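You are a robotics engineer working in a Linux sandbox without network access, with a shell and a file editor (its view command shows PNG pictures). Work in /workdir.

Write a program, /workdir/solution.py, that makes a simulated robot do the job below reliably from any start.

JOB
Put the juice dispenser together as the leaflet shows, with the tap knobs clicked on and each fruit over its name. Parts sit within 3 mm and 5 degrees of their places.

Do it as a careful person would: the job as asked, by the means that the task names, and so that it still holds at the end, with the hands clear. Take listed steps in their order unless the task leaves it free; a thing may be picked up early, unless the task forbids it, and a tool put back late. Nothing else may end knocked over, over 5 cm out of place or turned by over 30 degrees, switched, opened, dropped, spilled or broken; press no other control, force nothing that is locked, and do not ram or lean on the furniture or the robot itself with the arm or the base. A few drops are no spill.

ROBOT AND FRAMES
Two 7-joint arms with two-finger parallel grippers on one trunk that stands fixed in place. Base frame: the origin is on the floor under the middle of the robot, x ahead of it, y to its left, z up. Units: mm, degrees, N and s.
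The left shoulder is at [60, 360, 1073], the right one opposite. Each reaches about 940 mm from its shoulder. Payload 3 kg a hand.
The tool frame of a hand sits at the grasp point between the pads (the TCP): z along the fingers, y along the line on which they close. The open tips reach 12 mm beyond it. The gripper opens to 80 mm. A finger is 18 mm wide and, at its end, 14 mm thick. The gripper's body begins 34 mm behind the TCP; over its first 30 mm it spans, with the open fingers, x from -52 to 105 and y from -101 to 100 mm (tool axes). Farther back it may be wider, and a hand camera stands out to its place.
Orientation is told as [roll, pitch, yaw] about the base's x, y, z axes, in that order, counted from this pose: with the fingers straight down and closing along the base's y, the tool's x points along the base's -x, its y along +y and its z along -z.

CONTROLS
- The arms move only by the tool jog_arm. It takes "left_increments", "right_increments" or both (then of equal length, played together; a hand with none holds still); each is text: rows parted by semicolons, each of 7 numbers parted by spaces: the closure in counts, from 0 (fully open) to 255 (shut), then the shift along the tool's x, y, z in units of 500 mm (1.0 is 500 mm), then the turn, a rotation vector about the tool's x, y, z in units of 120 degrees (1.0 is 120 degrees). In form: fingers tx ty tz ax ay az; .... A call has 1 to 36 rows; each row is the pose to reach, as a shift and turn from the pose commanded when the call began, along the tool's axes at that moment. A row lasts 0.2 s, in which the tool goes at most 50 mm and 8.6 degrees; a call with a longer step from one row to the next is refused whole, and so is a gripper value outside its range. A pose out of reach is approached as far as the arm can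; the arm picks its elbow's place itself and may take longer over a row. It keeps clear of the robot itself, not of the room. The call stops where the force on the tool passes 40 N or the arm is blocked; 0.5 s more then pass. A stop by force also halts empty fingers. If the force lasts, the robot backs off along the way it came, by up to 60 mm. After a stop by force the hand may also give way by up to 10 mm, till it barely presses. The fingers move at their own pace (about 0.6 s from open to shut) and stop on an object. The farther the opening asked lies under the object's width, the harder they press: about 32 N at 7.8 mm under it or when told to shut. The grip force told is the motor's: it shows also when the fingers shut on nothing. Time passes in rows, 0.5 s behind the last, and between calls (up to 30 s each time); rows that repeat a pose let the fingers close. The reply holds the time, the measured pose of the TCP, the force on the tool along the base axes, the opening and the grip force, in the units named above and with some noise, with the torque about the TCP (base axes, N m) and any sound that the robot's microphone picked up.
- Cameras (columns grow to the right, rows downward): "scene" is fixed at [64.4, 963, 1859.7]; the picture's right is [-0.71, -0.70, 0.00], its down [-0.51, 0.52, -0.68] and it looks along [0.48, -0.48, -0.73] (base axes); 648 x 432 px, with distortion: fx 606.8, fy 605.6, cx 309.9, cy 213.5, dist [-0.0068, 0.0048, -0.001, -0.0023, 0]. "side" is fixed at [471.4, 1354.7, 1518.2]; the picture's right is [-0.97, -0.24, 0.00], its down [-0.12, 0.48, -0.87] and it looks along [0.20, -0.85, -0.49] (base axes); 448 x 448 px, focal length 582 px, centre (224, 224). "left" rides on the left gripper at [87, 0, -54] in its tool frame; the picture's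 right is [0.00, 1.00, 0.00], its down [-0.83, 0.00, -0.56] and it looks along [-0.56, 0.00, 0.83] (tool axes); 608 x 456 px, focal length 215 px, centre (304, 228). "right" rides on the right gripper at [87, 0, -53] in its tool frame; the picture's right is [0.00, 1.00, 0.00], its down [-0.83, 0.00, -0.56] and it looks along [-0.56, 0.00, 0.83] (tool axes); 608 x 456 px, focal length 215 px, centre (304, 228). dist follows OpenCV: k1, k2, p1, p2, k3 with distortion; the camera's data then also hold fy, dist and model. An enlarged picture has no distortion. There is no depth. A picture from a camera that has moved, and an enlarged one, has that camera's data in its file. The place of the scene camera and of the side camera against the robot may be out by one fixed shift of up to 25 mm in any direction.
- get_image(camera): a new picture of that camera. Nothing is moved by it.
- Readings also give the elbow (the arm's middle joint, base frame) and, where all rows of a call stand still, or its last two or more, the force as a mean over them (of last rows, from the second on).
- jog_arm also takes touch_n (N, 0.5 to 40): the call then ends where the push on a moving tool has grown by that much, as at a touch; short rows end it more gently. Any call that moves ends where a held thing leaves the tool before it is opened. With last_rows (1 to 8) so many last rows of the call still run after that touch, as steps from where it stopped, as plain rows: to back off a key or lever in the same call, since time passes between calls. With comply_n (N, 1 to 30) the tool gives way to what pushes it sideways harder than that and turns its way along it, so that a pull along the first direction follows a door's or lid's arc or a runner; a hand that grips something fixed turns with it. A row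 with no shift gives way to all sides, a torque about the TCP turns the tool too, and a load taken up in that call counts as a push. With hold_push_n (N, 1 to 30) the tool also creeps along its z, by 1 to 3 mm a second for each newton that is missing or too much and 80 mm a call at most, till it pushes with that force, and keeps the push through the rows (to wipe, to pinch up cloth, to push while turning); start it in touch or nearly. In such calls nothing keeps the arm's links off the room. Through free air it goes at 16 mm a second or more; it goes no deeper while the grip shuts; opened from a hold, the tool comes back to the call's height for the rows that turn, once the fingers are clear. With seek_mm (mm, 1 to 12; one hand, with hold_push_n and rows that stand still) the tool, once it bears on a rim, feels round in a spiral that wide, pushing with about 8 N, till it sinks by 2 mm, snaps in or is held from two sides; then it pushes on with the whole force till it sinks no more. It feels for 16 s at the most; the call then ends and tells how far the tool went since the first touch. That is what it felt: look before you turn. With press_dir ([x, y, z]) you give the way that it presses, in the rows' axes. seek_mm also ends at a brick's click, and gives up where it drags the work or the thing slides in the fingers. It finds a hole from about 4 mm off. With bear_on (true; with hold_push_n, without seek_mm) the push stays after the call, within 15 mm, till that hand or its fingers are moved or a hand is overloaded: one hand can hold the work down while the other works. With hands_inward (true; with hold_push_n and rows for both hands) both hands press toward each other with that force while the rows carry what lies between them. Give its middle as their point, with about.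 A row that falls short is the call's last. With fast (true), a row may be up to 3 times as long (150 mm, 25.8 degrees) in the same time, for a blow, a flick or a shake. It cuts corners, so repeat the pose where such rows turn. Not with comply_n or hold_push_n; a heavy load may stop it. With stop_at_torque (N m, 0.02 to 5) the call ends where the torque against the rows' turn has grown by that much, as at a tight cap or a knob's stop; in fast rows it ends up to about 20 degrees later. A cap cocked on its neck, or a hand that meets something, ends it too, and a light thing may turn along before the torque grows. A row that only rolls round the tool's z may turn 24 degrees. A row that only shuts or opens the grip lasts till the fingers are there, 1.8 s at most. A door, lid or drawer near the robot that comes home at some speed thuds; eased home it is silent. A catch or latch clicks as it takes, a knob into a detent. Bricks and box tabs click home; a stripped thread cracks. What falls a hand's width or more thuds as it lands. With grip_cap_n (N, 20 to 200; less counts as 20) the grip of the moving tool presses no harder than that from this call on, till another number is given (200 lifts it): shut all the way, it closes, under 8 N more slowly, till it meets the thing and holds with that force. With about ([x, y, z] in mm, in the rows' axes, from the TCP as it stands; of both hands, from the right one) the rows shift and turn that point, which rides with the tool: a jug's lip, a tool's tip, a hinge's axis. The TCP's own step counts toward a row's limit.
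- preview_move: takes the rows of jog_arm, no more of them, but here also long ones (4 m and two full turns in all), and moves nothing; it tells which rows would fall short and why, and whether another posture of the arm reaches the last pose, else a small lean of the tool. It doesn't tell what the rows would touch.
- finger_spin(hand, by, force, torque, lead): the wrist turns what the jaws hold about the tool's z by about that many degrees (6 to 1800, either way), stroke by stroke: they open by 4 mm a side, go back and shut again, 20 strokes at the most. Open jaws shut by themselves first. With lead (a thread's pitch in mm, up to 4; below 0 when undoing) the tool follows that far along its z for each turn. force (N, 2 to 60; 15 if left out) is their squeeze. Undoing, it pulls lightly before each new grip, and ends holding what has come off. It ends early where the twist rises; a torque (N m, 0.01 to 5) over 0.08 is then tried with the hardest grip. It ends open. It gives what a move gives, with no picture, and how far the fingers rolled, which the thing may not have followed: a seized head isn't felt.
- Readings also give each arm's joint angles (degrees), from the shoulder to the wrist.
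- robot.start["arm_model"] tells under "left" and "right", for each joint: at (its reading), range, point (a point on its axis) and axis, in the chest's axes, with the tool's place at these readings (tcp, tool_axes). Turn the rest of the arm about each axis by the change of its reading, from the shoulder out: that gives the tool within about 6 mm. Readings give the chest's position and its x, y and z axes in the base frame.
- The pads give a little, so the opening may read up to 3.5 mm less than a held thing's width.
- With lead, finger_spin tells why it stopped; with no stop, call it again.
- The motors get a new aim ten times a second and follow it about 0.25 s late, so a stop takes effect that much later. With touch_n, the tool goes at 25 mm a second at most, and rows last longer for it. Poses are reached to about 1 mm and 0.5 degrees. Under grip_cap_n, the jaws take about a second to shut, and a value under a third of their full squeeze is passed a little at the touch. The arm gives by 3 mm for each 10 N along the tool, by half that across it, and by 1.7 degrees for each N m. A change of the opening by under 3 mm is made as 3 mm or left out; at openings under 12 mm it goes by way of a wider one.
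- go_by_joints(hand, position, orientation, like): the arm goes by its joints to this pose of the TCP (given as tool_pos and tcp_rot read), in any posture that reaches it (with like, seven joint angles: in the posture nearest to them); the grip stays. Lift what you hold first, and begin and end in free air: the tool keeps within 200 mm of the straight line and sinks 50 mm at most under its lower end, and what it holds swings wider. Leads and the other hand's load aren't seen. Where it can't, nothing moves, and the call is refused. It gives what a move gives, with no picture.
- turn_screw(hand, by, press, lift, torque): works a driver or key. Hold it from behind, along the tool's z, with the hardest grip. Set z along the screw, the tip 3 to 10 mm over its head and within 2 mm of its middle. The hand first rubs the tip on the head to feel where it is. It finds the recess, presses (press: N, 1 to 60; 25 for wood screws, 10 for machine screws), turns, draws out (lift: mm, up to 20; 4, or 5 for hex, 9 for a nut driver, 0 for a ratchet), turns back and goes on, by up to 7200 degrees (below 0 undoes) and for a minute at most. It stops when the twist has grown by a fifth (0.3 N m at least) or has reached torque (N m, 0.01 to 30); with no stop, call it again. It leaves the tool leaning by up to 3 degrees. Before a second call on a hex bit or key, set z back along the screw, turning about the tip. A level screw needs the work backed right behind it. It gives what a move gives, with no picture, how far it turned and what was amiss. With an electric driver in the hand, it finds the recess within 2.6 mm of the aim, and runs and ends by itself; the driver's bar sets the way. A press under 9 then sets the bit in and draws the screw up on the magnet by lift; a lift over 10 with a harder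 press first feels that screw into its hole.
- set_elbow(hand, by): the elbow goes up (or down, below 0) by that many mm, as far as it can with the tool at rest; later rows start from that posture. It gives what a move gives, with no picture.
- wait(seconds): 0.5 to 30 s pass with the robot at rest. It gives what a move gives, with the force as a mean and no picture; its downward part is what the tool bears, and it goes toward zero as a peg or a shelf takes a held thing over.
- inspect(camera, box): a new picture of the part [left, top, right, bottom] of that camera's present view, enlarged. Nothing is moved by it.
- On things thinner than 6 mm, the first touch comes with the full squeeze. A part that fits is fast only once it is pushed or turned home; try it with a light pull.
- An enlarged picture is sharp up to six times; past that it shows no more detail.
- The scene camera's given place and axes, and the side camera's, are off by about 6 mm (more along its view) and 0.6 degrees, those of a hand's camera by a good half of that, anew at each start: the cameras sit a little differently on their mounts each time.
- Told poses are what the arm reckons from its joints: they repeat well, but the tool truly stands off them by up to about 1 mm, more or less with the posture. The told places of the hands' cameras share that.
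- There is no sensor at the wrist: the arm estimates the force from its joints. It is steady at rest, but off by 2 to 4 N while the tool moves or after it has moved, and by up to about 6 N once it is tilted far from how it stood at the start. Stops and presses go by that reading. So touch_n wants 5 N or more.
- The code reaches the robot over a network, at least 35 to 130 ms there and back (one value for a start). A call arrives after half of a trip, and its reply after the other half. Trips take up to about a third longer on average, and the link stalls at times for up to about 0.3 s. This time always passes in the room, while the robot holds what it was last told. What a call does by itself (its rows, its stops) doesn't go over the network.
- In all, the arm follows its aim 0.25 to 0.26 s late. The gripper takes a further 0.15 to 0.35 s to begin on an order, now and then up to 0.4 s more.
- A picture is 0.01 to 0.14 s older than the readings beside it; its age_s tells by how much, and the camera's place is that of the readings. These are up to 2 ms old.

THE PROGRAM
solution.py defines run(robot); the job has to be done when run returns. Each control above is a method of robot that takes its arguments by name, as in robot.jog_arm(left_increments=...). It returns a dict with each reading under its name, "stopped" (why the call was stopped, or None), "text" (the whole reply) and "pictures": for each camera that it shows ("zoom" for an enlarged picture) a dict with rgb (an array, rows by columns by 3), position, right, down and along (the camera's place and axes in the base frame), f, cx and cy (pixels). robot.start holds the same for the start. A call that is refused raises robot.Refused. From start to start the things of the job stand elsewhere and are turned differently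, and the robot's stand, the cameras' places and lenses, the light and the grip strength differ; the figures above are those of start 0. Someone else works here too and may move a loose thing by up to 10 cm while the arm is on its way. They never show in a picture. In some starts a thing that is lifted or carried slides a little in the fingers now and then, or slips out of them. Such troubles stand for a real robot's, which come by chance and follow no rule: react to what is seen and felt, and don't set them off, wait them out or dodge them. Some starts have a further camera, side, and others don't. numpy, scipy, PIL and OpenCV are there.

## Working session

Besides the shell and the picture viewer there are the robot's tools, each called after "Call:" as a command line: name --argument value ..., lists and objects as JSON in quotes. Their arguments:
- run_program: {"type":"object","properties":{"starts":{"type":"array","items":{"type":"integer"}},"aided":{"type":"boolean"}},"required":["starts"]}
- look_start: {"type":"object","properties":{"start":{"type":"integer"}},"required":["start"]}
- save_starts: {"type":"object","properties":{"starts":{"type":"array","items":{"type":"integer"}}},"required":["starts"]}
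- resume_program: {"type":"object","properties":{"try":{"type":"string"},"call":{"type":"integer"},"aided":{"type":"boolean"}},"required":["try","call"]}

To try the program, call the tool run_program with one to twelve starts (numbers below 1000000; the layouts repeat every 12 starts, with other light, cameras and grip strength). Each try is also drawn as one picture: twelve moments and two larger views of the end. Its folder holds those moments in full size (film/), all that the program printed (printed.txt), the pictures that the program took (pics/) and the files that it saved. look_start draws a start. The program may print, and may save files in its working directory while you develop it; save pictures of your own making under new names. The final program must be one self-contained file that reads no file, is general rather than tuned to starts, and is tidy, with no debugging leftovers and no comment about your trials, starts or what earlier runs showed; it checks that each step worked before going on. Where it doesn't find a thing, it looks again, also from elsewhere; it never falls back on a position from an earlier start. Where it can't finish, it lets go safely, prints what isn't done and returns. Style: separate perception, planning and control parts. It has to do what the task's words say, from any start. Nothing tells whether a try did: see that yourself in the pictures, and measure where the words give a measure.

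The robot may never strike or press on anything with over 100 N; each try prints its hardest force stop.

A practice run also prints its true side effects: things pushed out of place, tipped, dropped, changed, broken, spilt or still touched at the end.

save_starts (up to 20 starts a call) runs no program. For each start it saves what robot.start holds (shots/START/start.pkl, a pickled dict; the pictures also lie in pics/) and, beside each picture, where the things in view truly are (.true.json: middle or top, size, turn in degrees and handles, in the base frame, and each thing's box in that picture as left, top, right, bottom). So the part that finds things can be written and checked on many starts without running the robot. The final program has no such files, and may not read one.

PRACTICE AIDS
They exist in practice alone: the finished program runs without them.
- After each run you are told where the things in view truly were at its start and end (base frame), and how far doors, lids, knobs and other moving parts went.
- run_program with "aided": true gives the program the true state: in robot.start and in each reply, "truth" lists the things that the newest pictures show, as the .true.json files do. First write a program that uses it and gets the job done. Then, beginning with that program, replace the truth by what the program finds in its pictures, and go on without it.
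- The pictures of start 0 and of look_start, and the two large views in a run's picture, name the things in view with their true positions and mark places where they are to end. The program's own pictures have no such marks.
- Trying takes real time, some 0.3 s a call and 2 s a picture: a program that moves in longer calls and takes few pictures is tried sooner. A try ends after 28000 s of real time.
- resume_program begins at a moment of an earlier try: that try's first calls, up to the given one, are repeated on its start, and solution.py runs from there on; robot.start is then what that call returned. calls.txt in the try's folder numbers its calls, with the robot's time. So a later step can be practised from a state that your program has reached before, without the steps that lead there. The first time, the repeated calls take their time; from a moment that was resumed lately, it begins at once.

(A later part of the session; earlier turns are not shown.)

```bash
cd /workdir && cat dev/src/40_finding.py
```

```text
# ======================================================================================
# Perception: calibration and finding things
# ======================================================================================


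def blobs(mask, count):
    """Centres and areas of the largest patches of a mask."""
    closed = cv2.morphologyEx(mask.astype(np.uint8), cv2.MORPH_CLOSE, np.ones((3, 3), np.uint8))
    contours, _ = cv2.findContours(closed, cv2.RETR_EXTERNAL, cv2.CHAIN_APPROX_SIMPLE)
    moments = sorted((cv2.moments(cv2.convexHull(c)) for c in contours), key=lambda m: -m["m00"])
    return [(np.array([m["m10"], m["m01"]]) / m["m00"], m["m00"]) for m in moments[:count] if m["m00"] > 30]


def fit_base(view, guess):
    pose = scan(view, BASE.shape, guess, [20, 20, 0, 0, 0, 0])
    for reach in (8, 2):
        pose = fit([view], BASE.shape, pose, [20, 20, 20, 1, 1, 3], reach)
    return pose, Outline(view, BASE.shape, pose).support()


def find_base(view):
    """The base's pose and the side (+1: left) of its mango label, or None; found by its two labels."""
    for (mango, _), (lime, _) in itertools.product(blobs(view.mask("orange"), 2), blobs(view.mask("green"), 2)):
        ends = view.on_level([mango, lime], view.eye[2] - 1) - view.eye
        ends *= 2 * STATION / np.linalg.norm(ends[0] - ends[1])
        inward = np.cross(ends[0] - ends[1], UP)
        side = int(np.sign(inward @ ends[0]))
        axes = turn("z", azimuth(side * inward))
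        origin = view.eye + ends.mean(0) - axes @ [LABEL_MIDDLE[0], 0, LABEL_MIDDLE[1]]
        pose, support = fit_base(view, make_pose(origin, axes))
        if support > 0.55:
            return make_pose(pose[:3, 3], turn("z", azimuth(pose[:3, 0]))), side
    return None


def calibrate(camera, base_views, pad_views, guess):
    """Set a camera's mount and grey from views of the base and of its own pads; give the base's pose."""
    fits = [(view, *fit_base(view, guess)) for view in base_views]
    sightings = [(view.tool, inverse(view.pose) @ pose) for view, pose, support in fits if support > 0.55]
    if len(sightings) < 3:
        return None
    frame = guess @ make_pose(BASE.shape.middle)
    noise = np.r_[[0.4] * 3, [np.radians(0.1)] * 3]

    def solve(freedom):
        start = camera.mount

        def unpack(x):
            return nudged(start, x[:6], np.eye(4)), nudged(guess, np.r_[x[6:9], 0, 0, x[9]], frame)

        def errors(x):
            mount, base = unpack(x)
            misses = [difference(tool @ mount @ seen, base, frame) / noise for tool, seen in sightings]
            return np.r_[np.ravel(misses), x[:3] / freedom]

        camera.mount, base = unpack(least_squares(errors, np.zeros(10), x_scale="jac").x)
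        return base

    solve(freedom=10.0)
    tool = pad_views[0].tool
    for reach in (3, 1):
        pads = fit(pad_views, PADS, tool, [3, 3, 3, 0, 0, 0], reach, frame=tool)
        camera.mount = shifted(camera.mount, -to_local(tool, pads[:3, 3]))
    if min(Outline(view, PADS, view.tool).support() for view in pad_views) < 0.6:
        return None
    base = solve(freedom=0.01)
    sole = to_world(base, lattice(np.linspace(-150, -100, 6), np.linspace(-25, 25, 6), [6]))
    camera.grey = np.median(sample(base_views[0].rgb, [base_views[0].project(sole)])[0], axis=0)
    return base


@lru_cache(maxsize=None)
def probes(kind):
    """A few points in the body of a thing, at which its colour is looked for."""
    points = []
    for solid in kind.shape.solids:
        inner = lattice(*np.linspace(solid.low, solid.high, 24)[1:-1].T)
        depth = -solid.distance(inner)
        inner = inner[(depth > min(1.5, 0.6 * depth.max())) & (inner[:, 2] > kind.stand)]
        count = max(60 // len(kind.shape.solids), 6)
        points.append(np.random.default_rng(0).choice(inner, count))
    return np.vstack(points)


def likeness(view, kind, pose, blockers):
    """How well (0 to 1) a thing at this pose agrees with the picture, and how much of it is in sight."""
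    points = to_world(pose, probes(kind))
    points = points[view.covers(view.project(points)) & ~view.hidden(points, blockers)]
    if len(points) < 5:
        return 0.0, 0.0
    colour = sample(view.mask(kind.colour), [view.project(points)]).mean()
    outline = Outline(view, kind.shape, pose, blockers)
    return outline.support() * min(1.0, colour / 0.55), outline.shown


def settle(view, kind, guess, blockers, reach):
    """The pose near a guess at which a resting thing shows in the picture."""
    turnable = Outline(view, TAP, guess, blockers).shown > 0.6 if kind is BOWL else kind.period > 0
    turnable |= 20 < tilt(guess) < 170
    frame = make_pose(to_world(guess, [0, 0, kind.shape.middle[2]]))
    starts = [scan(view, shape, guess, [reach, reach, 0, 0, 0, 14 * turnable], blockers, frame)
              for shape in ([kind.shape, GRID_FRAME] if kind is GRID else [kind.shape])]
    poses = [fit([view], kind.shape, pose, [5, 5, 0, 0, 0, 10 * turnable], 2, blockers) for pose in [*starts, guess]]
    return max(poses, key=lambda pose: Outline(view, kind.shape, pose, blockers).support())


def centred(grip, hold):
    """A part's pose in the tool frame once the closing jaws have pushed it to their middle."""
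    aside = to_world(grip, [0, 0, hold.tip + PAD_HALF_WIDTH])[1]
    return shifted(grip, [0, np.sign(aside) * hold.aside - aside, 0])


def find_in_hand(view, load, width):
    """The held part's pose in the tool frame, or None; it can slide and turn between the pads."""
    shape, frame = load.kind.shape, view.tool @ make_pose([0, 0, PAD_MIDDLE])
    if load.kind.soft:
        shape = Squashed(shape, load.grip[1, :3], width / load.hold.width)
    peg_hidden = load.kind in FRUITS and shape.hides(-UP[None], to_local(load.grip, view.camera.mount[:3, 3]), 0)[0]
    swing, best, best_support = 0 if peg_hidden else 20, None, 0.15
    for across, along, pivot in ((0, 0.5, 0), (0, 10, swing), (8, 10, swing)):
        pose = scan(view, shape, view.tool @ load.grip, [across, 0, along, 0, pivot, 0], frame=frame)
        pose = fit([view], shape, pose, [0.1 + across / 4, 0.1, 2, 0.2, 0.3 + pivot / 5, 0.2], 1.5, frame=frame)
        support = Outline(view, shape, pose).support()
        log("    hand", round(support, 2), brief(inverse(view.tool) @ pose, load.grip))  # DEV
        if support > best_support + 0.1:
            best, best_support = inverse(view.tool) @ pose, support
    return best


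def blank_out(mask, view, things):
    """Clear a mask where the hand or the opaque bodies of these things show."""
    for shape, pose in [(jaws_shape(view.opening), view.tool), *((thing.kind.shape, thing.pose) for thing in things)]:
        for solid in shape.solids:
            if solid.opaque:
                pixels = np.clip(view.project(to_world(pose, solid.skin(15))), -2e4, 2e4)
                cv2.fillConvexPoly(mask, cv2.convexHull(pixels.round().astype(np.int32)), 0)
    return mask


def free_mask(view, kind, things):
    """Pixels of a thing's colour that are not accounted for by the hand or by known things."""
    rivals = [thing for thing in things if kind.colour not in VIVID or thing.kind is kind]
    return blank_out(view.mask(kind.colour), view, rivals)


def colour_seeds(view, kind, rest, mask, count):
    """Poses at which a thing resting that way would cover a patch of its colour."""
    middle = to_world(rest, kind.shape.middle)
    scale = view.focal / max(view.eye[2] - middle[2], 100.0)
    around = cv2.blur(mask, (int(1.6 * kind.shape.span * scale) | 1,) * 2)
    step = max(1, int(scale * max(2.0, kind.shape.span / 30)))
    pixels = np.argwhere(around[::step, ::step] > 0.03)[:, ::-1] * step
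    places = view.on_level(pixels, middle[2])
    near = np.linalg.norm(places - view.eye, axis=1) < 600
    pixels, places = pixels[near][:32000], places[near][:32000]
    if not len(pixels):
        return []
    period = kind.period if abs(rest[2, 2]) > 0.99 else 360
    turns = [make_pose(axes=turn("z", yaw)) @ shifted(rest, -middle) for yaw in np.arange(0, max(period, 1), 12)]
    cover = np.array([sample(mask, view.project(places[:, None] + to_world(pose, probes(kind)))).mean(1)
                      for pose in turns])
    merit = np.where(cover.max(0) > 0.4, cover.max(0) - 0.7 * around[pixels[:, 1], pixels[:, 0]], 0)
    seeds = []
    while len(seeds) < count and merit.max() > 0.25:
        best = merit.argmax()
        seeds.append(shifted(turns[cover[:, best].argmax()], places[best]))
        merit[np.linalg.norm(places - places[best], axis=1) < 0.5 * kind.shape.span] = 0
    return seeds


def circle_centres(view, radius, level, count):
    """The likeliest centres of level circles of this radius and height, by the votes of all edges."""
    pixels = np.argwhere(np.linalg.norm(view.grain, axis=2) > 0.3)[:, ::-1]
    angles = np.radians(azimuth(view.grain[pixels[:, 1], pixels[:, 0]].T)) / 2
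    points = view.on_level(pixels, level)
    along = unit(view.on_level(pixels + np.c_[-np.sin(angles), np.cos(angles)], level) - points)
    spokes, bins = radius * np.cross(along, UP), np.arange(-450, 451, 3)
    votes = np.histogram2d(*(np.vstack([points + spokes, points - spokes]) - view.eye).T[:2], bins)[0]
    votes = cv2.GaussianBlur(votes, (0, 0), 1.5) - cv2.GaussianBlur(votes, (0, 0), 5)
    peaks = sorted(np.argwhere(votes == cv2.dilate(votes, np.ones((9, 9)))), key=lambda peak: -votes[tuple(peak)])
    return [view.eye[:2] + bins[peak] + 1.5 for peak in peaks[:count]]


def bowl_seeds(view, table):
    """Poses at which a rim shows, each turned to where a tap shows beside it."""
    seeds = []
    for centre in circle_centres(view, 59.3, table + 123.3, 4):
        turns = [make_pose([*centre, table], turn("z", yaw)) for yaw in range(0, 360, 30)]
        turns = [scan(view, TAP, pose, [4, 0, 0, 0, 0, 16], frame=pose) for pose in turns]
        outlines = [Outline(view, TAP, fit([view], TAP, pose, [2, 2, 0, 0, 0, 0], 2)) for pose in turns]
        seeds += [pose for pose, outline in zip(turns, outlines) if outline.support() * outline.shown > 0.6]
    return seeds


def stray_masks(view, kind, things):
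    """Masks in which a fallen thing may stand out: by its colour, or by edges that nothing known accounts for."""
    base, scale = things[0], view.scale(view.on_level(view.centre, things[0].pose[2, 3]))

    def morph(mask, operation, size):
        return cv2.morphologyEx(mask, operation, cv2.getStructuringElement(cv2.MORPH_ELLIPSE, (int(size * scale) | 1,) * 2))

    if kind.colour not in PALE:
        rivals = [thing for thing in things[1:] if kind.colour not in VIVID or thing.kind is kind]
        return [morph(blank_out(view.mask(kind.colour), view, rivals), cv2.MORPH_OPEN, 12 if kind.colour == "dark" else 6 if kind is BEARING else 2)]
    edges = (np.linalg.norm(view.grain, axis=2) > 0.55).astype(np.float32)
    for thing in things:
        for pixel in Outline(view, thing.kind.shape, thing.pose).pixels:
            cv2.circle(edges, pixel.round().astype(int), 4, 0, -1)
    busy = morph(morph(blank_out(edges, view, things[1:]), cv2.MORPH_CLOSE, 8), cv2.MORPH_OPEN, 9)
    return [morph(blank_out(view.mask("steel"), view, things), cv2.MORPH_OPEN, 3), busy]


def suspects(views, kind, things):
    """Points at which two views agree on a patch that could be a fallen thing, the likeliest first."""
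    sides = kind.shape.high - kind.shape.low
    usual_area, rated = 0.8 * (sides * np.roll(sides, 1)).mean(), []
    patches = [[blob for mask in stray_masks(view, kind, things) for blob in blobs(mask, 12)] for view in views]
    for pair in itertools.product(*patches):
        first, second = (view.rays(centre) for view, (centre, _) in zip(views, pair))
        depths, miss = np.linalg.lstsq(np.c_[first, -second], views[1].eye - views[0].eye, rcond=None)[:2]
        middle = views[0].eye + depths[0] * first
        sizes = [area / view.scale(middle) ** 2 / usual_area for view, (_, area) in zip(views, pair)]
        if WORK_SPACE.distance(to_local(things[0].pose, middle)) < 0:
            rated.append((np.sqrt(miss.sum()) / (2 + kind.shape.span / 12) + np.abs(np.log(sizes)).sum(), middle))
    points = []
    for misfit, middle in sorted(rated, key=lambda rating: rating[0]):
        if misfit < 3.5 and all(np.linalg.norm(middle - point) > kind.shape.span / 2 for point in points):
            log("  suspect", round(misfit, 1), np.round(middle))  # DEV
            points.append(middle)
    return points


def attitudes(kind, lean):
    """The orientations, about 15 degrees apart, of a thing whose axis leans by this angle."""
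    yaws = np.linspace(0, 360, max(round(24 * np.sin(np.radians(lean))), 1), endpoint=False)
    return turn("zyz", lattice(np.arange(0, max(kind.period, 1), 15), [lean], yaws))


def rough_poses(view, kind, middle):
    """For each lean of its axis, the few poses near a point at which a thing agrees best with a view."""
    shape, scale = kind.shape, view.scale(middle)
    grain = cv2.GaussianBlur(view.grain, (0, 0), scale * shape.span / 28)
    grain /= np.linalg.norm(grain, axis=2, keepdims=True) + 0.15
    shifts = lattice(*[np.linspace(-1, 1, 13) * scale * (2 + shape.span / 5)] * 2)
    colour = view.mask(kind.colour)
    for lean in np.arange(0, 91 if kind.two_way else 181, 22.5):
        rated = []
        for axes in attitudes(kind, lean):
            pose = make_pose(middle - axes @ shape.middle, axes)
            outline = Outline(view, shape, pose)
            if len(outline.points):
                some = slice(None, None, len(outline.points) // 120 + 1)
                merits = (sample(grain, outline.pixels[some] + shifts[:, None]) * outline.grain[some]).sum(2).mean(1)
                merits += 0.4 * sample(colour, view.project(to_world(pose, probes(kind))) + shifts[:, None]).mean(1)
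                rated.append((merits.max(), shifted(pose, view.pose[:3, :2] @ shifts[merits.argmax()] / scale)))
        yield from (pose for _, pose in sorted(rated, key=lambda rating: -rating[0])[:4])


def find_fallen(views, kind, middle, blockers):
    """The pose of a thing that lies anyhow near a point, as two views show it, or None."""
    shape, best, best_merit = kind.shape, None, 0
    sight = Rotation.align_vectors([middle - views[0].eye], [UP])[0].as_matrix()
    for pose in rough_poses(views[0], kind, middle):
        pose = scan(views[1], shape, pose, [0, 0, 5 + shape.span / 3, 0, 0, 0], blockers, make_pose(middle, sight))
        for reach in (2 + shape.span / 12, 1 + shape.span / 30, 1):
            pose = fit(views, shape, pose, [5, 5, 5, 8, 8, 8], reach, blockers)
        outlines = [Outline(view, shape, pose, blockers) for view in views]
        merit = sum((outline.hits() - 0.2 - 0.2 * outline.outer).sum() for outline in outlines)
        if merit > best_merit and min(outline.support() * min(2.5 * outline.shown, 1) for outline in outlines) > 0.55:
            best, best_merit = pose, merit
    return best


class Scene:
    """What stands where. The base sets the table's level and the places of the parts."""

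    FOUND = {BEARING: 0.8, PADDLE: 0.56}

    def __init__(self, base_pose):
        self.base = base_pose
        self.table = base_pose[2, 3]
        self.things = [Thing(BASE, base_pose, fixed=True)]

    def seat(self, kind, station):
        return self.base @ make_pose(np.add(kind.seat, [0, station * STATION, 0]))

    def of(self, kind):
        return [thing for thing in self.things if thing.kind is kind]

    def loose(self, kind):
        return [thing for thing in self.of(kind) if not thing.fixed]

    def missing(self):
        return [kind for kind in SEARCH_ORDER if len(self.of(kind)) < kind.count]

    def blockers(self, near, but=None):
        return [(thing.kind.shape, thing.pose) for thing in self.things if thing is not but
                and np.linalg.norm(thing.middle[:2] - near[:2]) < 60 + thing.kind.shape.span]

    def track(self, view, thing, reach):
        """Bring a thing's pose up to date; False if the picture shows that it has gone."""
        kind, blockers = thing.kind, self.blockers(thing.middle, thing)
        pose = settle(view, kind, thing.pose, blockers, reach)
        log("    likeness", kind.name, np.round(likeness(view, kind, pose, blockers), 2), brief(pose, thing.pose))  # DEV
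        if likeness(view, kind, pose, blockers)[0] < 0.42 and Outline(view, kind.shape, pose, blockers).support() < 0.55:
            return False
        thing.pose = pose
        return True

    def forget(self, thing):
        self.things.remove(thing)

    def refresh(self, view, search=True):
        """Check the loose things in a picture and look for missing ones; True if any has moved."""
        moved = False
        for thing in [thing for thing in self.things if not thing.fixed]:
            before, blockers = thing.pose, self.blockers(thing.middle, thing)
            blockers += [(BOWL_HULL, bowl.pose) for bowl in self.of(BOWL) if bowl is not thing]
            if view.scale(thing.middle) < 1 or Outline(view, thing.kind.shape, before, blockers).shown < 0.7:
                continue
            if not self.track(view, thing, 5):
                log("  gone", thing.kind.name, thing.middle)  # DEV
                self.forget(thing)
                moved = True
            elif np.linalg.norm(thing.pose[:3, 3] - before[:3, 3]) < 4:
                thing.pose = before
        if search or moved:
            for kind in self.missing():
                self.search(view, kind)
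        return moved

    def carrier_offset(self, view, kind, seat, held):
        """How far the part that bears a seat stands off its place, as a mean of what is seen and expected."""
        carrier = min(self.of(CARRIERS[kind]), key=lambda thing: np.linalg.norm(thing.middle - seat[:3, 3]))
        blockers = self.blockers(seat[:3, 3], carrier) + [held]
        pose = fit([view], carrier.kind.shape, carrier.pose, [1.5, 1.5, 0, 0, 0, 0], 2.5, blockers)
        return 0.7 * (pose[:3, 3] - carrier.pose[:3, 3])

    def gap(self, view, kind, seat):
        """How far above its seat a part shows, or None if it does not show there."""
        blockers = self.blockers(seat[:3, 3])
        give = 0.3 if kind.tight else 2
        poses = [fit([view], kind.shape, shifted(seat, gap * UP), [give, give, 1, 2, 2, 0], 2, blockers)
                 for gap in range(0, kind.entry + 4 if kind.tight else 1, 4)]
        poses.append(settle(view, kind, seat, blockers, 1 + give))
        gaps = np.array([pose[2, 3] - seat[2, 3] for pose in poses]) * (kind.tight > 0)
        supports = np.array([Outline(view, kind.shape, pose, blockers).support() for pose in poses])
        log("  seat", np.round(gaps, 1), np.round(supports, 2))  # DEV
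        merits = supports - 0.1 * (gaps > 3)
        return gaps[merits.argmax()] if merits.max() > 0.48 else None

    def seeds(self, view, kind):
        """Rough poses at which a thing of this kind may stand."""
        if kind is BOWL:
            return bowl_seeds(view, self.table)
        holes = [block.pose @ make_pose([x, 0, kind.stand]) for block in self.of(BLOCK) for x in (-22, 22)]
        rest = make_pose((self.table + kind.stand) * UP)
        return (holes if kind.stand else []) + colour_seeds(view, kind, rest, free_mask(view, kind, self.things), 4)

    def search(self, view, kind):
        """Add the best match for a thing of this kind in the picture, if there is a good one."""
        best, best_merit = None, self.FOUND.get(kind, 0.62)
        for seed in self.seeds(view, kind):
            blockers = self.blockers(seed[:3, 3])
            if Outline(view, kind.shape, seed, blockers).shown < 0.35:
                continue
            thing = Thing(kind, settle(view, kind, seed, blockers, 4 + kind.shape.span / 12))
            merit, shown = likeness(view, kind, thing.pose, blockers)
            merit *= min(1.0, shown / (0.4 if kind.stand else 0.65))
            if merit > best_merit and not self.overlaps(thing):
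                best, best_merit = thing, merit
        if best:
            log("  found", kind.name, round(best_merit, 2), np.round(best.middle), round(tilt(best.pose)), truth_error(kind, best.pose))  # DEV
            self.things.append(best)

    def overlaps(self, thing):
        """Whether a thing would stand in the room that another one takes up."""
        for other in self.things:
            middle = to_local(other.pose, thing.middle)
            in_block = BLOCK in (other.kind, thing.kind) and (other.kind.stand or thing.kind.stand)
            if not in_block and other.kind.shape.distance(middle[None])[0] < 15 \
                    and np.all((middle > other.kind.shape.low) & (middle < other.kind.shape.high)):
                return True
        return False
```

```bash
cd /workdir && cat dev/src/50_planning.py dev/src/60_control.py
```

```text
# ======================================================================================
# Planning. A stance is the tool's x, y, z, heading, lean and roll: the camera lies toward the
# heading, and the fingers lean that way. The heading is not wrapped, as the wrist has stops.
# ======================================================================================

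FLIP = np.diag([1.0, -1.0, -1.0])
LEANS = (-40, -30, -20, -10, 0, 12, 22, 30, 38, 44, 50, 58)
HEADING_STEP = 15
PLAY_COSTS = ((7.0, 0.0), (4.0, 1.0))
SURVEY_SPOTS = [[(55, 340), (-110, 340)], [(-110, 500), (55, 480), (-130, 220), (80, 220), (-130, 60)],
                [(0, 60), (230, 300), (230, 80)]]
FARTHEST_LOOKOUT = 80
STOPOVER_AREA = lattice(np.arange(-170, 41, 15), np.arange(210, 461, 15), [0])
UPPER_ARM, FOREARM, FOREARM_KINK = 326.6, 392.8, 12.1
EASY_STRETCH, FULL_STRETCH = 660.0, 708.0
REST_JOINTS = [-25, 15, 0, 98, 0, 66]


def shoulder(side):
    return np.array([60.0, 360.0 * side, 1073.0])


def tool_pose(stance):
    return make_pose(stance[:3], turn("ZYX", [stance[3], -stance[4], stance[5]]) @ FLIP)


def stance_of(pose, side):
    heading, pitch, roll = Rotation.from_matrix(pose[:3, :3] @ FLIP).as_euler("ZYX", degrees=True)
    midway = azimuth(pose[:3, 3] - shoulder(side)) + 135 * side
    return np.r_[pose[:3, 3], midway + wrap(heading - midway), -pitch, roll]


def raised(stance, height):
    return stance + [0, 0, height, 0, 0, 0]


def wrist_of(pose, side):
    """Where the wrist joint is, and the way from the last link's axis to it."""
    along = pose[:3, 2]
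    link = pose[:3, 3] - 207 * along
    way = unit(np.cross(along, np.cross(shoulder(side) - link, along)))
    return link + 88 * way, way


def stretch(stance, side):
    return np.linalg.norm(wrist_of(tool_pose(stance), side)[0] - shoulder(side))


def strain(stance, side):
    """How awkward a stance is for an arm; infinite if it is out of reach."""
    pose = tool_pose(stance)
    wrist, way = wrist_of(pose, side)
    outward = wrist - shoulder(side)
    length = np.linalg.norm(outward)
    if length > FULL_STRETCH or abs(stance[4]) > 65 or abs(stance[5]) > 25:
        return np.inf
    heading = side * (stance[3] - azimuth(stance[:3] - shoulder(side)))
    twist = abs(heading - 135 + wrap(side * azimuth(way @ pose[:3, :3]) - heading + 180))
    droop = np.degrees(np.arccos((length ** 2 + FOREARM ** 2 - UPPER_ARM ** 2) / (2 * length * FOREARM)))
    bend = angle_between(pose[:3, 2], outward) - droop - FOREARM_KINK
    swing = 90 - angle_between(np.cross(pose[:3, 2], outward), UP)
    if twist > 153 or bend < -24:
        return np.inf
    excesses = [(length - EASY_STRETCH) / 25, (twist - 138) / 12, (5 - bend) / 15,
                abs(swing) / (16 + max(bend, 0) / 2), abs(stance[5]) / 10]
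    return (np.maximum(excesses, 0) ** 2).sum()


def drawn_in(stance, side, limit):
    """The stance moved toward the shoulder until the arm is stretched no farther than the limit."""
    stance = np.array(stance, float)
    while stretch(stance, side) > limit:
        stance[:2] += 5 * unit(shoulder(side)[:2] - stance[:2])
    return stance


def lookout(eye, heading, lean, side):
    """The stance that puts the hand's camera at the eye point, or as near to it as is easy."""
    stance = np.r_[0, 0, 0, heading, lean, 0]
    return drawn_in(np.r_[eye - to_world(tool_pose(stance), NOMINAL_MOUNT[:3, 3]), stance[3:]], side, 690)


def rest_stance(stance, side):
    return np.array([650, 635 * side, 1080, side * np.clip(side * stance[3], 45, 200), 0, 0])


@lru_cache(maxsize=None)
def hand_points(opening):
    return np.vstack([solid.skin(4 if solid.high[2] > -30 else 7 if solid.high[2] > -65 else 14)
                      for solid in hand_shape(opening).solids])


class Relief:
    """The heights of all that stands on the table: what a hand must clear on its way up and down."""

    CELL, CELLS = 1.5, 1100
    ROOM_COSTS = ((18, 0.0), (10, 0.4), (6, 1.2), (3, 3.0), (1, 7.0))
    TRAVEL_COSTS = ((24, 0), (12, 30), (6, 70))
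    HEADROOM, WRIST_RADIUS = 16, 66

    def __init__(self, scene, without=None):
        self.corner = scene.base[:2, 3] - self.CELL * self.CELLS / 2
        self.heights = np.full((self.CELLS, self.CELLS), scene.table, np.float32)
        for thing in scene.things:
            if thing is not without:
                points = to_world(thing.pose, thing.kind.shape.skin(1.4))
                np.maximum.at(self.heights, self.cells(points), points[:, 2])
        self.widened = {}

    def cells(self, points):
        return tuple(np.clip((points[:, :2] - self.corner) / self.CELL + 0.5, 0, self.CELLS - 1).astype(int).T)

    def depth(self, points, room):
        """How far the points must rise to clear everything within room mm beside them."""
        if room not in self.widened:
            disc = cv2.getStructuringElement(cv2.MORPH_ELLIPSE, (2 * round(room / self.CELL) + 1,) * 2)
            self.widened[room] = cv2.dilate(self.heights, disc)
        return (self.widened[room][self.cells(points)] - points[:, 2]).max()

    def wrist_depth(self, pose, side):
        return self.depth(wrist_of(pose, side)[0][None], self.WRIST_RADIUS) + self.WRIST_RADIUS

    def crowding(self, pose, opening):
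        """The cost of a tight passage straight down to this tool pose; infinite if there is none."""
        local = hand_points(opening)
        points, body = to_world(pose, local), local[:, 2:] < -20
        for room, cost in self.ROOM_COSTS:
            if self.depth(points - UP * body * min(room - 1, 5), room) < 0.3:
                return cost
        return np.inf

    def roomiest(self, spots, level):
        """A spot, toward the middle of those given, that lies well away from all that rises above a level."""
        room = self.CELL * cv2.distanceTransform((self.heights < level + 1).astype(np.uint8), cv2.DIST_L2, 5)
        merits = np.minimum(room[self.cells(spots)], 110) - 0.2 * np.linalg.norm(spots - spots.mean(0), axis=1)
        return spots[merits.argmax()]

    def route(self, start, end, side, load=None):
        """Stances that take a hand up, across and down again; a load is kept low where there is room."""
        points = np.vstack([hand_points(FULL_OPENING), hand_points(20)])
        if load:
            points = np.vstack([hand_points(load.hold.opening(4)), to_world(load.grip, load.kind.shape.skin(6))])
        count = int(max(np.linalg.norm(end[:2] - start[:2]) / 24, np.linalg.norm(end[3:] - start[3:]) / 7.5)) + 1
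        limit = max(685, stretch(start, side), stretch(end, side))
        stances = np.array([drawn_in(stance, side, limit) for stance in np.linspace(start, end, 3 * count + 1)])
        swept = [to_world(tool_pose(stance), points) for stance in stances]
        options = []
        for room, cost in self.TRAVEL_COSTS if load else self.TRAVEL_COSTS[:1]:
            levels = stances[:, 2] + [self.depth(places, room) + self.HEADROOM for places in swept]
            levels = np.maximum(maximum_filter1d(levels, 7)[::3], min(start[2], end[2]) if load else stances[::3, 2])
            levels[[0, -1]] = np.maximum(levels[[0, -1]], [start[2], end[2]])
            levels = np.minimum(np.maximum.accumulate(levels), np.maximum.accumulate(levels[::-1])[::-1])
            options.append((levels.max() + cost, levels))
        stances[::3, 2] = min(options, key=lambda option: option[0])[1]
        return [*stances[::3], end]


def grasps(kind, pose, hold):
    """Tool poses at which the jaws, closing about level, can take a thing that rests at this pose."""
    floor = kind.shape.heights(pose).min()
    if hold.spin is None:
        level = np.cross(pose[:3, 2], UP) @ pose[:3, :3] if tilt(pose) > 1 else [0, 1]
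        spins = azimuth(level) + np.arange(0, 360, 180 if tilt(pose) % 160 > 20 else kind.period % 360 or HEADING_STEP)
    else:
        spins = hold.spin + np.array([0, 180])
    offsets = set(itertools.product((hold.aside, -hold.aside), (hold.along, -hold.along)))
    for frame in (pose @ make_pose(axes=turn("z", spin)) for spin in spins):
        closing = frame[:3, 0]
        if abs(closing[2]) > 0.25:
            continue
        ahead = unit(np.cross(UP, closing))
        plumb = np.column_stack([ahead, closing, np.cross(ahead, closing)])
        for lean, offset in itertools.product(LEANS, offsets):
            axes = plumb @ turn("y", lean)
            pads = to_world(frame, [*offset, hold.tip + PAD_HALF_WIDTH * np.abs(pose[:3, 2] @ axes).sum()])
            pads[2] = max(pads[2], floor + 1.5 + np.abs(axes[2]) @ [PAD_HALF_WIDTH, hold.width / 2 + 20, PAD_HALF_WIDTH])
            yield make_pose(pads - PAD_MIDDLE * axes[:, 2], axes)


def placings(kind, grip, pose):
    """Tool poses that bring a part, held at the pose grip in the tool frame, to a pose or its like."""
    start = 0 if kind.period else 90 - azimuth(grip[1, :3])
    spins = turn("z", start + np.arange(0, 360, kind.period or HEADING_STEP)[:, None])
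    tool = inverse(grip)
    heights = pose[2, :3] @ spins @ tool[:3, :3]
    for spin in spins[(np.abs(heights[:, 1]) < 0.25) & (heights[:, 2] < -0.1)]:
        yield pose @ make_pose(axes=spin) @ tool


def set_downs(kind, grip, pose):
    """Tool poses at which a part can be let go to come to rest at a pose, each with the angle that it rocks back by."""
    shape, floor = kind.shape, kind.shape.heights(pose).min()
    for tool, angle in itertools.product(placings(kind, grip, pose), (0, 12, -12, 24, -24, 36, -36)):
        rocked, farther = (shape.resting(tool @ make_pose(axes=turn("y", angle * k)) @ grip, floor) for k in (1, 2))
        release = rocked @ inverse(grip)
        if to_world(farther, shape.middle)[2] >= to_world(rocked, shape.middle)[2] and release[2, 2] < -0.4:
            yield release, abs(angle)


def sidestep(pose, hold):
    """How far from their place the fingers must come down to get at the wall of a toppled part."""
    return np.r_[30 * pose[:2, 2] * (hold.aside > 0 and tilt(pose) > 45), 0]


def corner_first(tool, kind, seat):
    """Tool poses that lead a box into a loose, sharp-edged socket: by a corner, then a side, then all of it.

    The tool pose given is the one at the seat. Sideways strokes push the socket into line on the way.
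    """
    corner = seat @ make_pose(kind.shape.low + kind.entry * UP)
    steps = [(2.5, 2.5, 4, 7, -4.5), (2.5, 2.5, -3, 7, -4.5), (-1.5, 2.5, -3, 7, -4.5), (-1.5, 2.5, -3, 7, 0),
             (2.5, 2.5, -3, 7, 0), (1.5, -2, -3, 7, 0), (1.5, -1.7, -4, 0, 0), (0, 0, -5, 0, 0)]
    return [nudged(shifted(tool, kind.entry * UP), np.r_[step[:3], np.radians(step[3:]), 0], corner) for step in steps]


@dataclass(order=True)
class Access:
    """A stance at a part, how far the jaws may open there, and how awkward it is."""

    cost: float
    stance: np.ndarray = field(compare=False)
    opening: float = field(compare=False)

    def plus(self, cost):
        return replace(self, cost=self.cost + cost)


@dataclass(eq=False)
class Goal:
    """A pose to bring a part to: its seat, or a stopover with the cost of the onward way."""

    pose: np.ndarray
    onward: float = 0


@dataclass
class Move:
    """A way to take a part, held at the pose grip in the tool frame, to a goal."""

    side: int
    hold: Hold
    grip: np.ndarray
    pick: Access
    goal: Goal
    place: Access

    @property
    def cost(self):
        crossing = max(-self.side * self.pick.stance[1], -self.side * self.place.stance[1], 0) / 80
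        return self.hold.cost + self.pick.cost + self.place.cost + self.goal.onward + crossing

    def is_like(self, other):
        change = np.abs(self.pick.stance - other.pick.stance)
        return self.side == other.side and self.hold == other.hold and np.all(change < [25, 25, 25, 20, 15, 15])


def pose_key(pose):
    return *np.round(pose[:3, 3] + 0.01), *np.round(pose[:3, :2] * 50 + 0.01).ravel()


def handiest(options, stance):
    """The least awkward access for a hand that comes from this stance, or None."""
    return min((option.plus(((option.stance[3] - stance[3]) / 110) ** 2) for option in options
                if option.cost < np.inf), default=None)


class Planner:
    """Chooses how to take one thing and how to put it down."""

    FAIR_COST, STOPOVER_COST = 15.0, 4.0

    def __init__(self, scene, kind, without=None):
        self.scene, self.kind, self.relief = scene, kind, Relief(scene, without)
        self.rated, self.placed = {}, {}

    def access(self, pose, side, hold):
        """Rate a tool pose together with the way down to it."""
        key = side, hold.width, pose_key(pose)
        if key not in self.rated:
            stance, options = stance_of(pose, side), []
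            cost = max(strain(stance, side), strain(raised(stance, 110), side))
            sunk = max(self.relief.wrist_depth(pose, side), 0)
            for play, extra in PLAY_COSTS if cost < np.inf and sunk < 15 else ():
                opening = hold.opening(play)
                options.append(Access(cost + sunk / 3 + extra + self.relief.crowding(pose, opening), stance, opening))
            self.rated[key] = min(options, default=Access(np.inf, stance, 0))
        return self.rated[key]

    def twisting(self, pose, side, hold, seat):
        """Rate a tool pose at a seat together with the twist that the part gets there."""
        options = [self.access(spun(pose, seat[:3, 3], way * self.kind.twist), side, hold) for way in (0, 1, -1)]
        return replace(options[0], cost=np.mean([option.cost for option in options]))

    def picks(self, pose):
        """The ways to take the thing at a pose, each as side, hold, grip and access."""
        shape, poses, picks = self.kind.shape, [pose], []
        if self.kind.two_way and tilt(pose) > 45:
            poses.append(nudged(pose, [0, 0, 0, 0, np.pi, 0], pose @ make_pose(shape.middle)))
        for pose, hold, side in itertools.product(poses, self.kind.holds, (1, -1)):
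            for tool in grasps(self.kind, pose, hold):
                pick, grip = self.access(tool, side, hold), inverse(tool) @ pose
                pick = replace(pick, cost=max(pick, self.access(shifted(tool, sidestep(pose, hold)), side, hold)).cost)
                if pick.cost < np.inf and shape.distance(to_local(grip, hand_points(pick.opening))).min() > 2.5:
                    picks.append((side, hold, grip, pick.plus(((pick.stance[4] - self.kind.lean) / 40) ** 2)))
        return picks

    def places(self, side, hold, grip, goal):
        """The accesses at which a hand with this grip can leave the thing at a goal."""
        key = side, hold, pose_key(grip), goal
        if key not in self.placed:
            if goal.onward:
                options = [self.access(tool, side, hold).plus(angle / 8)
                           for tool, angle in set_downs(self.kind, grip, goal.pose)
                           if not sidestep(goal.pose, hold).any()]
            else:
                options = [self.twisting(tool, side, hold, goal.pose) for tool in placings(self.kind, grip, goal.pose)]
            self.placed[key] = [option for option in options if option.cost < np.inf]
        return self.placed[key]

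    def moves(self, picks, goals):
        """The ways on from these picks to one of the goals, best first."""
        moves = [Move(side, hold, grip, pick, goal, handiest(self.places(side, hold, grip, goal), pick.stance))
                 for side, hold, grip, pick in picks for goal in goals]
        return sorted((move for move in moves if move.place), key=lambda move: move.cost)

    def stopovers(self):
        """Poses at a free spot on either side, squared to the arm, at which the thing can be taken anew."""
        for side in (1, -1):
            spot = self.relief.roomiest(to_world(self.scene.base, STOPOVER_AREA * [1, side, 1]), self.scene.table)
            for rest, yaw in itertools.product(self.kind.rests, range(0, 360, 90)):
                yield make_pose(spot, turn("z", azimuth(spot - shoulder(side)) + yaw)) @ rest

    def plan(self, pose, seat):
        """The first moves of the ways from a pose to the seat, best first; stopovers serve to turn a part over."""
        picks, goals, stops = self.picks(pose), [Goal(seat)], []
        moves = self.moves(picks, goals)
        for level in (1, 2, 3):
            if not picks or (moves and moves[0].cost < level * self.FAIR_COST):
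                break
            stops = stops or [(stop, self.picks(stop)) for stop in self.stopovers()]
            onward = [(stop, self.moves(picks_there, goals)) for stop, picks_there in stops]
            reached = [Goal(stop, ways[0].cost + self.STOPOVER_COST) for stop, ways in onward if ways]
            goals = goals[:1] + reached
            moves = self.moves(picks, goals)
        return moves
# ======================================================================================
# Control
# ======================================================================================


class Trouble(Exception):
    """A step did not work; the job takes stock and tries it again."""


class Stuck(Exception):
    """The job cannot be finished."""


class Arm:
    """One arm with its gripper and camera. The correction takes its told poses into the scene's frame."""

    ZERO_AXES = np.diag([-1.0, 1.0, -1.0])
    STIFFNESS = 1.7
    ROWS_PER_CALL = 22

    def __init__(self, robot, name, side):
        self.robot, self.name, self.side = robot, name, side
        self.camera, self.correction = Camera(), np.eye(4)
        self.opening, self.load = FULL_OPENING, None
        self.read(robot.start)
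        self.aim = self.pose

    def read(self, reply):
        axes = turn("xyz", reply[f"{self.name}_tcp_rot"]) @ self.ZERO_AXES
        self.told = make_pose(reply[f"{self.name}_tool_pos"], axes)
        self.force = np.array(reply[f"{self.name}_ft_force"], float)
        self.width, self.joints = reply[f"{self.name}_width"], reply[f"{self.name}_joint angles"]

    @property
    def pose(self):
        return self.correction @ self.told

    @property
    def stance(self):
        return stance_of(self.pose, self.side)

    @property
    def load_pose(self):
        return self.pose @ self.load.grip

    @property
    def contorted(self):
        return abs(self.joints[2]) > 60 or abs(self.joints[4]) > 110

    def rows(self, poses, origin):
        steps = [difference(pose, origin, origin) for pose in poses]
        for before, step in zip(steps, steps[1:]):
            if np.linalg.norm(step[3:] - before[3:]) > np.pi:
                step[3:] -= 2 * np.pi * unit(step[3:])
        closure = 255 * (1 - self.opening / FULL_OPENING)
        rows = [np.r_[closure, step[:3] / 500, np.degrees(step[3:]) / 120] for step in steps]
        return {f"{self.name}_increments": ";".join(" ".join(f"{x:.6f}" for x in row) for row in rows)}

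    def jog(self, poses, **options):
        """Play one row for each pose; give the reply."""
        reply = self.robot.jog_arm(**self.rows(poses, self.aim), **options)
        self.read(reply)
        self.aim = self.pose if reply["stopped"] else poses[-1]
        if "left the tool" in (reply["stopped"] or ""):
            self.load = None
            raise Trouble("it slipped out of the fingers")
        return reply

    def can_follow(self, *legs):
        """Whether the arm keeps within its reach along these lists of stances."""
        stances = [stance for leg in legs for stance in leg[::-(len(leg) // 16 + 1)][::-1]]
        return "fall short" not in self.robot.preview_move(**self.rows(map(tool_pose, stances), self.pose))["text"]

    def untwist(self):
        """At the resting place, undo a swing of the elbow or a flip of the wrist."""
        if max(abs(self.joints[2]), abs(self.joints[4])) > 35:
            log("  untwist", np.round(self.joints))  # DEV
            angles = Rotation.from_matrix(self.told[:3, :3] @ self.ZERO_AXES).as_euler("xyz", degrees=True)
            plain = [*REST_JOINTS, float(self.side * self.stance[3] + REST_JOINTS[0] - 180)]
            self.read(self.robot.go_by_joints(hand=self.name, position=self.told[:3, 3].tolist(),
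                                              orientation=angles.tolist(), like=plain))
            self.aim = self.pose
            log("  ->", np.round(self.joints))  # DEV

    def follow(self, stances, pace=40):
        """Move through free air by way of the stances, at up to pace mm a row."""
        path = [self.stance]
        path[0][3] = stances[0][3] + wrap(path[0][3] - stances[0][3])
        for stance in stances:
            change = np.abs(stance - path[-1])
            count = int(max(np.linalg.norm(change[:3]) / pace, (np.hypot(*change[3:5]) + change[5]) / 7.8)) + 1
            path.extend(np.linspace(path[-1], stance, count + 1)[1:])
        self.aim = self.pose
        for first in range(1, len(path), self.ROWS_PER_CALL):
            stopped = self.jog([tool_pose(stance) for stance in path[first:first + self.ROWS_PER_CALL]])["stopped"]
            if stopped:
                raise Trouble(f"the {self.name} arm was stopped: {stopped}")
            if np.linalg.norm(difference(self.pose, self.aim, self.aim) / [8, 8, 8, 0.1, 0.1, 0.1]) > 1:
                self.aim = self.pose
                raise Trouble(f"the {self.name} arm does not reach there")

    def go(self, stance, pace=25):
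        """Move straight to a stance and take out what the arm falls short of it."""
        for _ in range(3):
            miss = difference(self.pose, tool_pose(stance), self.pose)
            if np.linalg.norm(miss[:3]) < 0.45 and np.linalg.norm(miss[3:]) < np.radians(0.3):
                return
            self.follow([stance, stance], pace)
        if np.linalg.norm(self.stance[:3] - stance[:3]) > 2.5:
            raise Trouble(f"the {self.name} arm does not reach there")

    def shift(self, offset, pace, **options):
        """Move the aim by an offset, keeping whatever push the tool already has."""
        count = int(np.linalg.norm(offset) / pace) + 1
        shares = [*np.arange(1, count + 1) / count, 1, 1]
        return self.jog([shifted(self.aim, share * np.asarray(offset)) for share in shares], **options)

    def wriggle(self, drop, angle):
        """Lower the aim while twisting the load to and fro about the vertical."""
        shares = np.linspace(0, 1, 4 * int(angle // 8) + 5)[1:]
        angles = np.interp(shares, [0, 0.25, 0.75, 1], [0, angle, -angle, 0])
        rows = [shifted(spun(self.aim, self.load_pose[:3, 3], a), -s * drop * UP) for s, a in zip(shares, angles)]
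        return self.jog(rows + rows[-1:])

    def feel_along(self, poses):
        """Move slowly through the poses, resting at each; False if the tool meets something."""
        rows = []
        for start, end in zip([self.aim, *poses], poses):
            rows += [nudged(start, share * difference(end, start, start), start) for share in (0.35, 0.7, 1, 1)]
        return not self.jog(rows, touch_n=9)["stopped"]

    def lower(self, level, pace=5):
        """Go down to a level, or until the tool touches something; give the height that is left."""
        self.shift((level - self.aim[2, 3]) * UP, pace, touch_n=7)
        return self.pose[2, 3] - level

    def press(self, level, beyond, force, at_rest):
        """Push the load down to a level and a little beyond, up to a force; True if something snapped.

        Twisting it while it is short of the level lets a tight part slide under a lighter push.
        """
        last_gap = np.inf
        for _ in range(40):
            push, gap = self.force[2] - at_rest, self.pose[2, 3] - level
            log("    push", np.round(self.pose[:3, 3], 1), np.round(self.force - at_rest * UP), self.width)  # DEV
            twist = self.load.kind.twist if gap > 1.5 else 0
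            if gap < -beyond or (push >= force - 2 and (not twist or gap > last_gap - 0.4)):
                break
            drop = np.clip(min((force - push) / self.STIFFNESS, gap + beyond + 1), 0, 5)
            reply, last_gap = self.wriggle(drop, twist), gap
            if "snap" in reply["text"] or "click" in reply["text"]:
                return True
            if reply["stopped"]:
                break
        return False

    def relax(self):
        """Take the push off the tool where it stands."""
        self.shift(self.pose[:3, 3] - self.aim[:3, 3], 8)

    def set_jaws(self, opening):
        """Open or close the jaws; a soft part that gives way is wrongly told to have left them."""
        self.opening = opening
        for _ in range(3):
            with contextlib.suppress(Trouble):
                self.jog([self.aim] * 3)
                break

    def look(self, points=None):
        """A view from the hand's camera: all of it, or enlarged around the points."""
        if points is None:
            picture = self.robot.get_image(camera=self.name)["pictures"][self.name]
        else:
            box = zoom_box(to_local(self.pose @ self.camera.mount, points))
            picture = self.robot.inspect(camera=self.name, box=box)["pictures"]["zoom"]
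        view = View(picture, self.camera, self.told[:3, 3], self.width)
        view.tool = self.correction @ view.tool
        note_view(view)  # DEV
        return view
```

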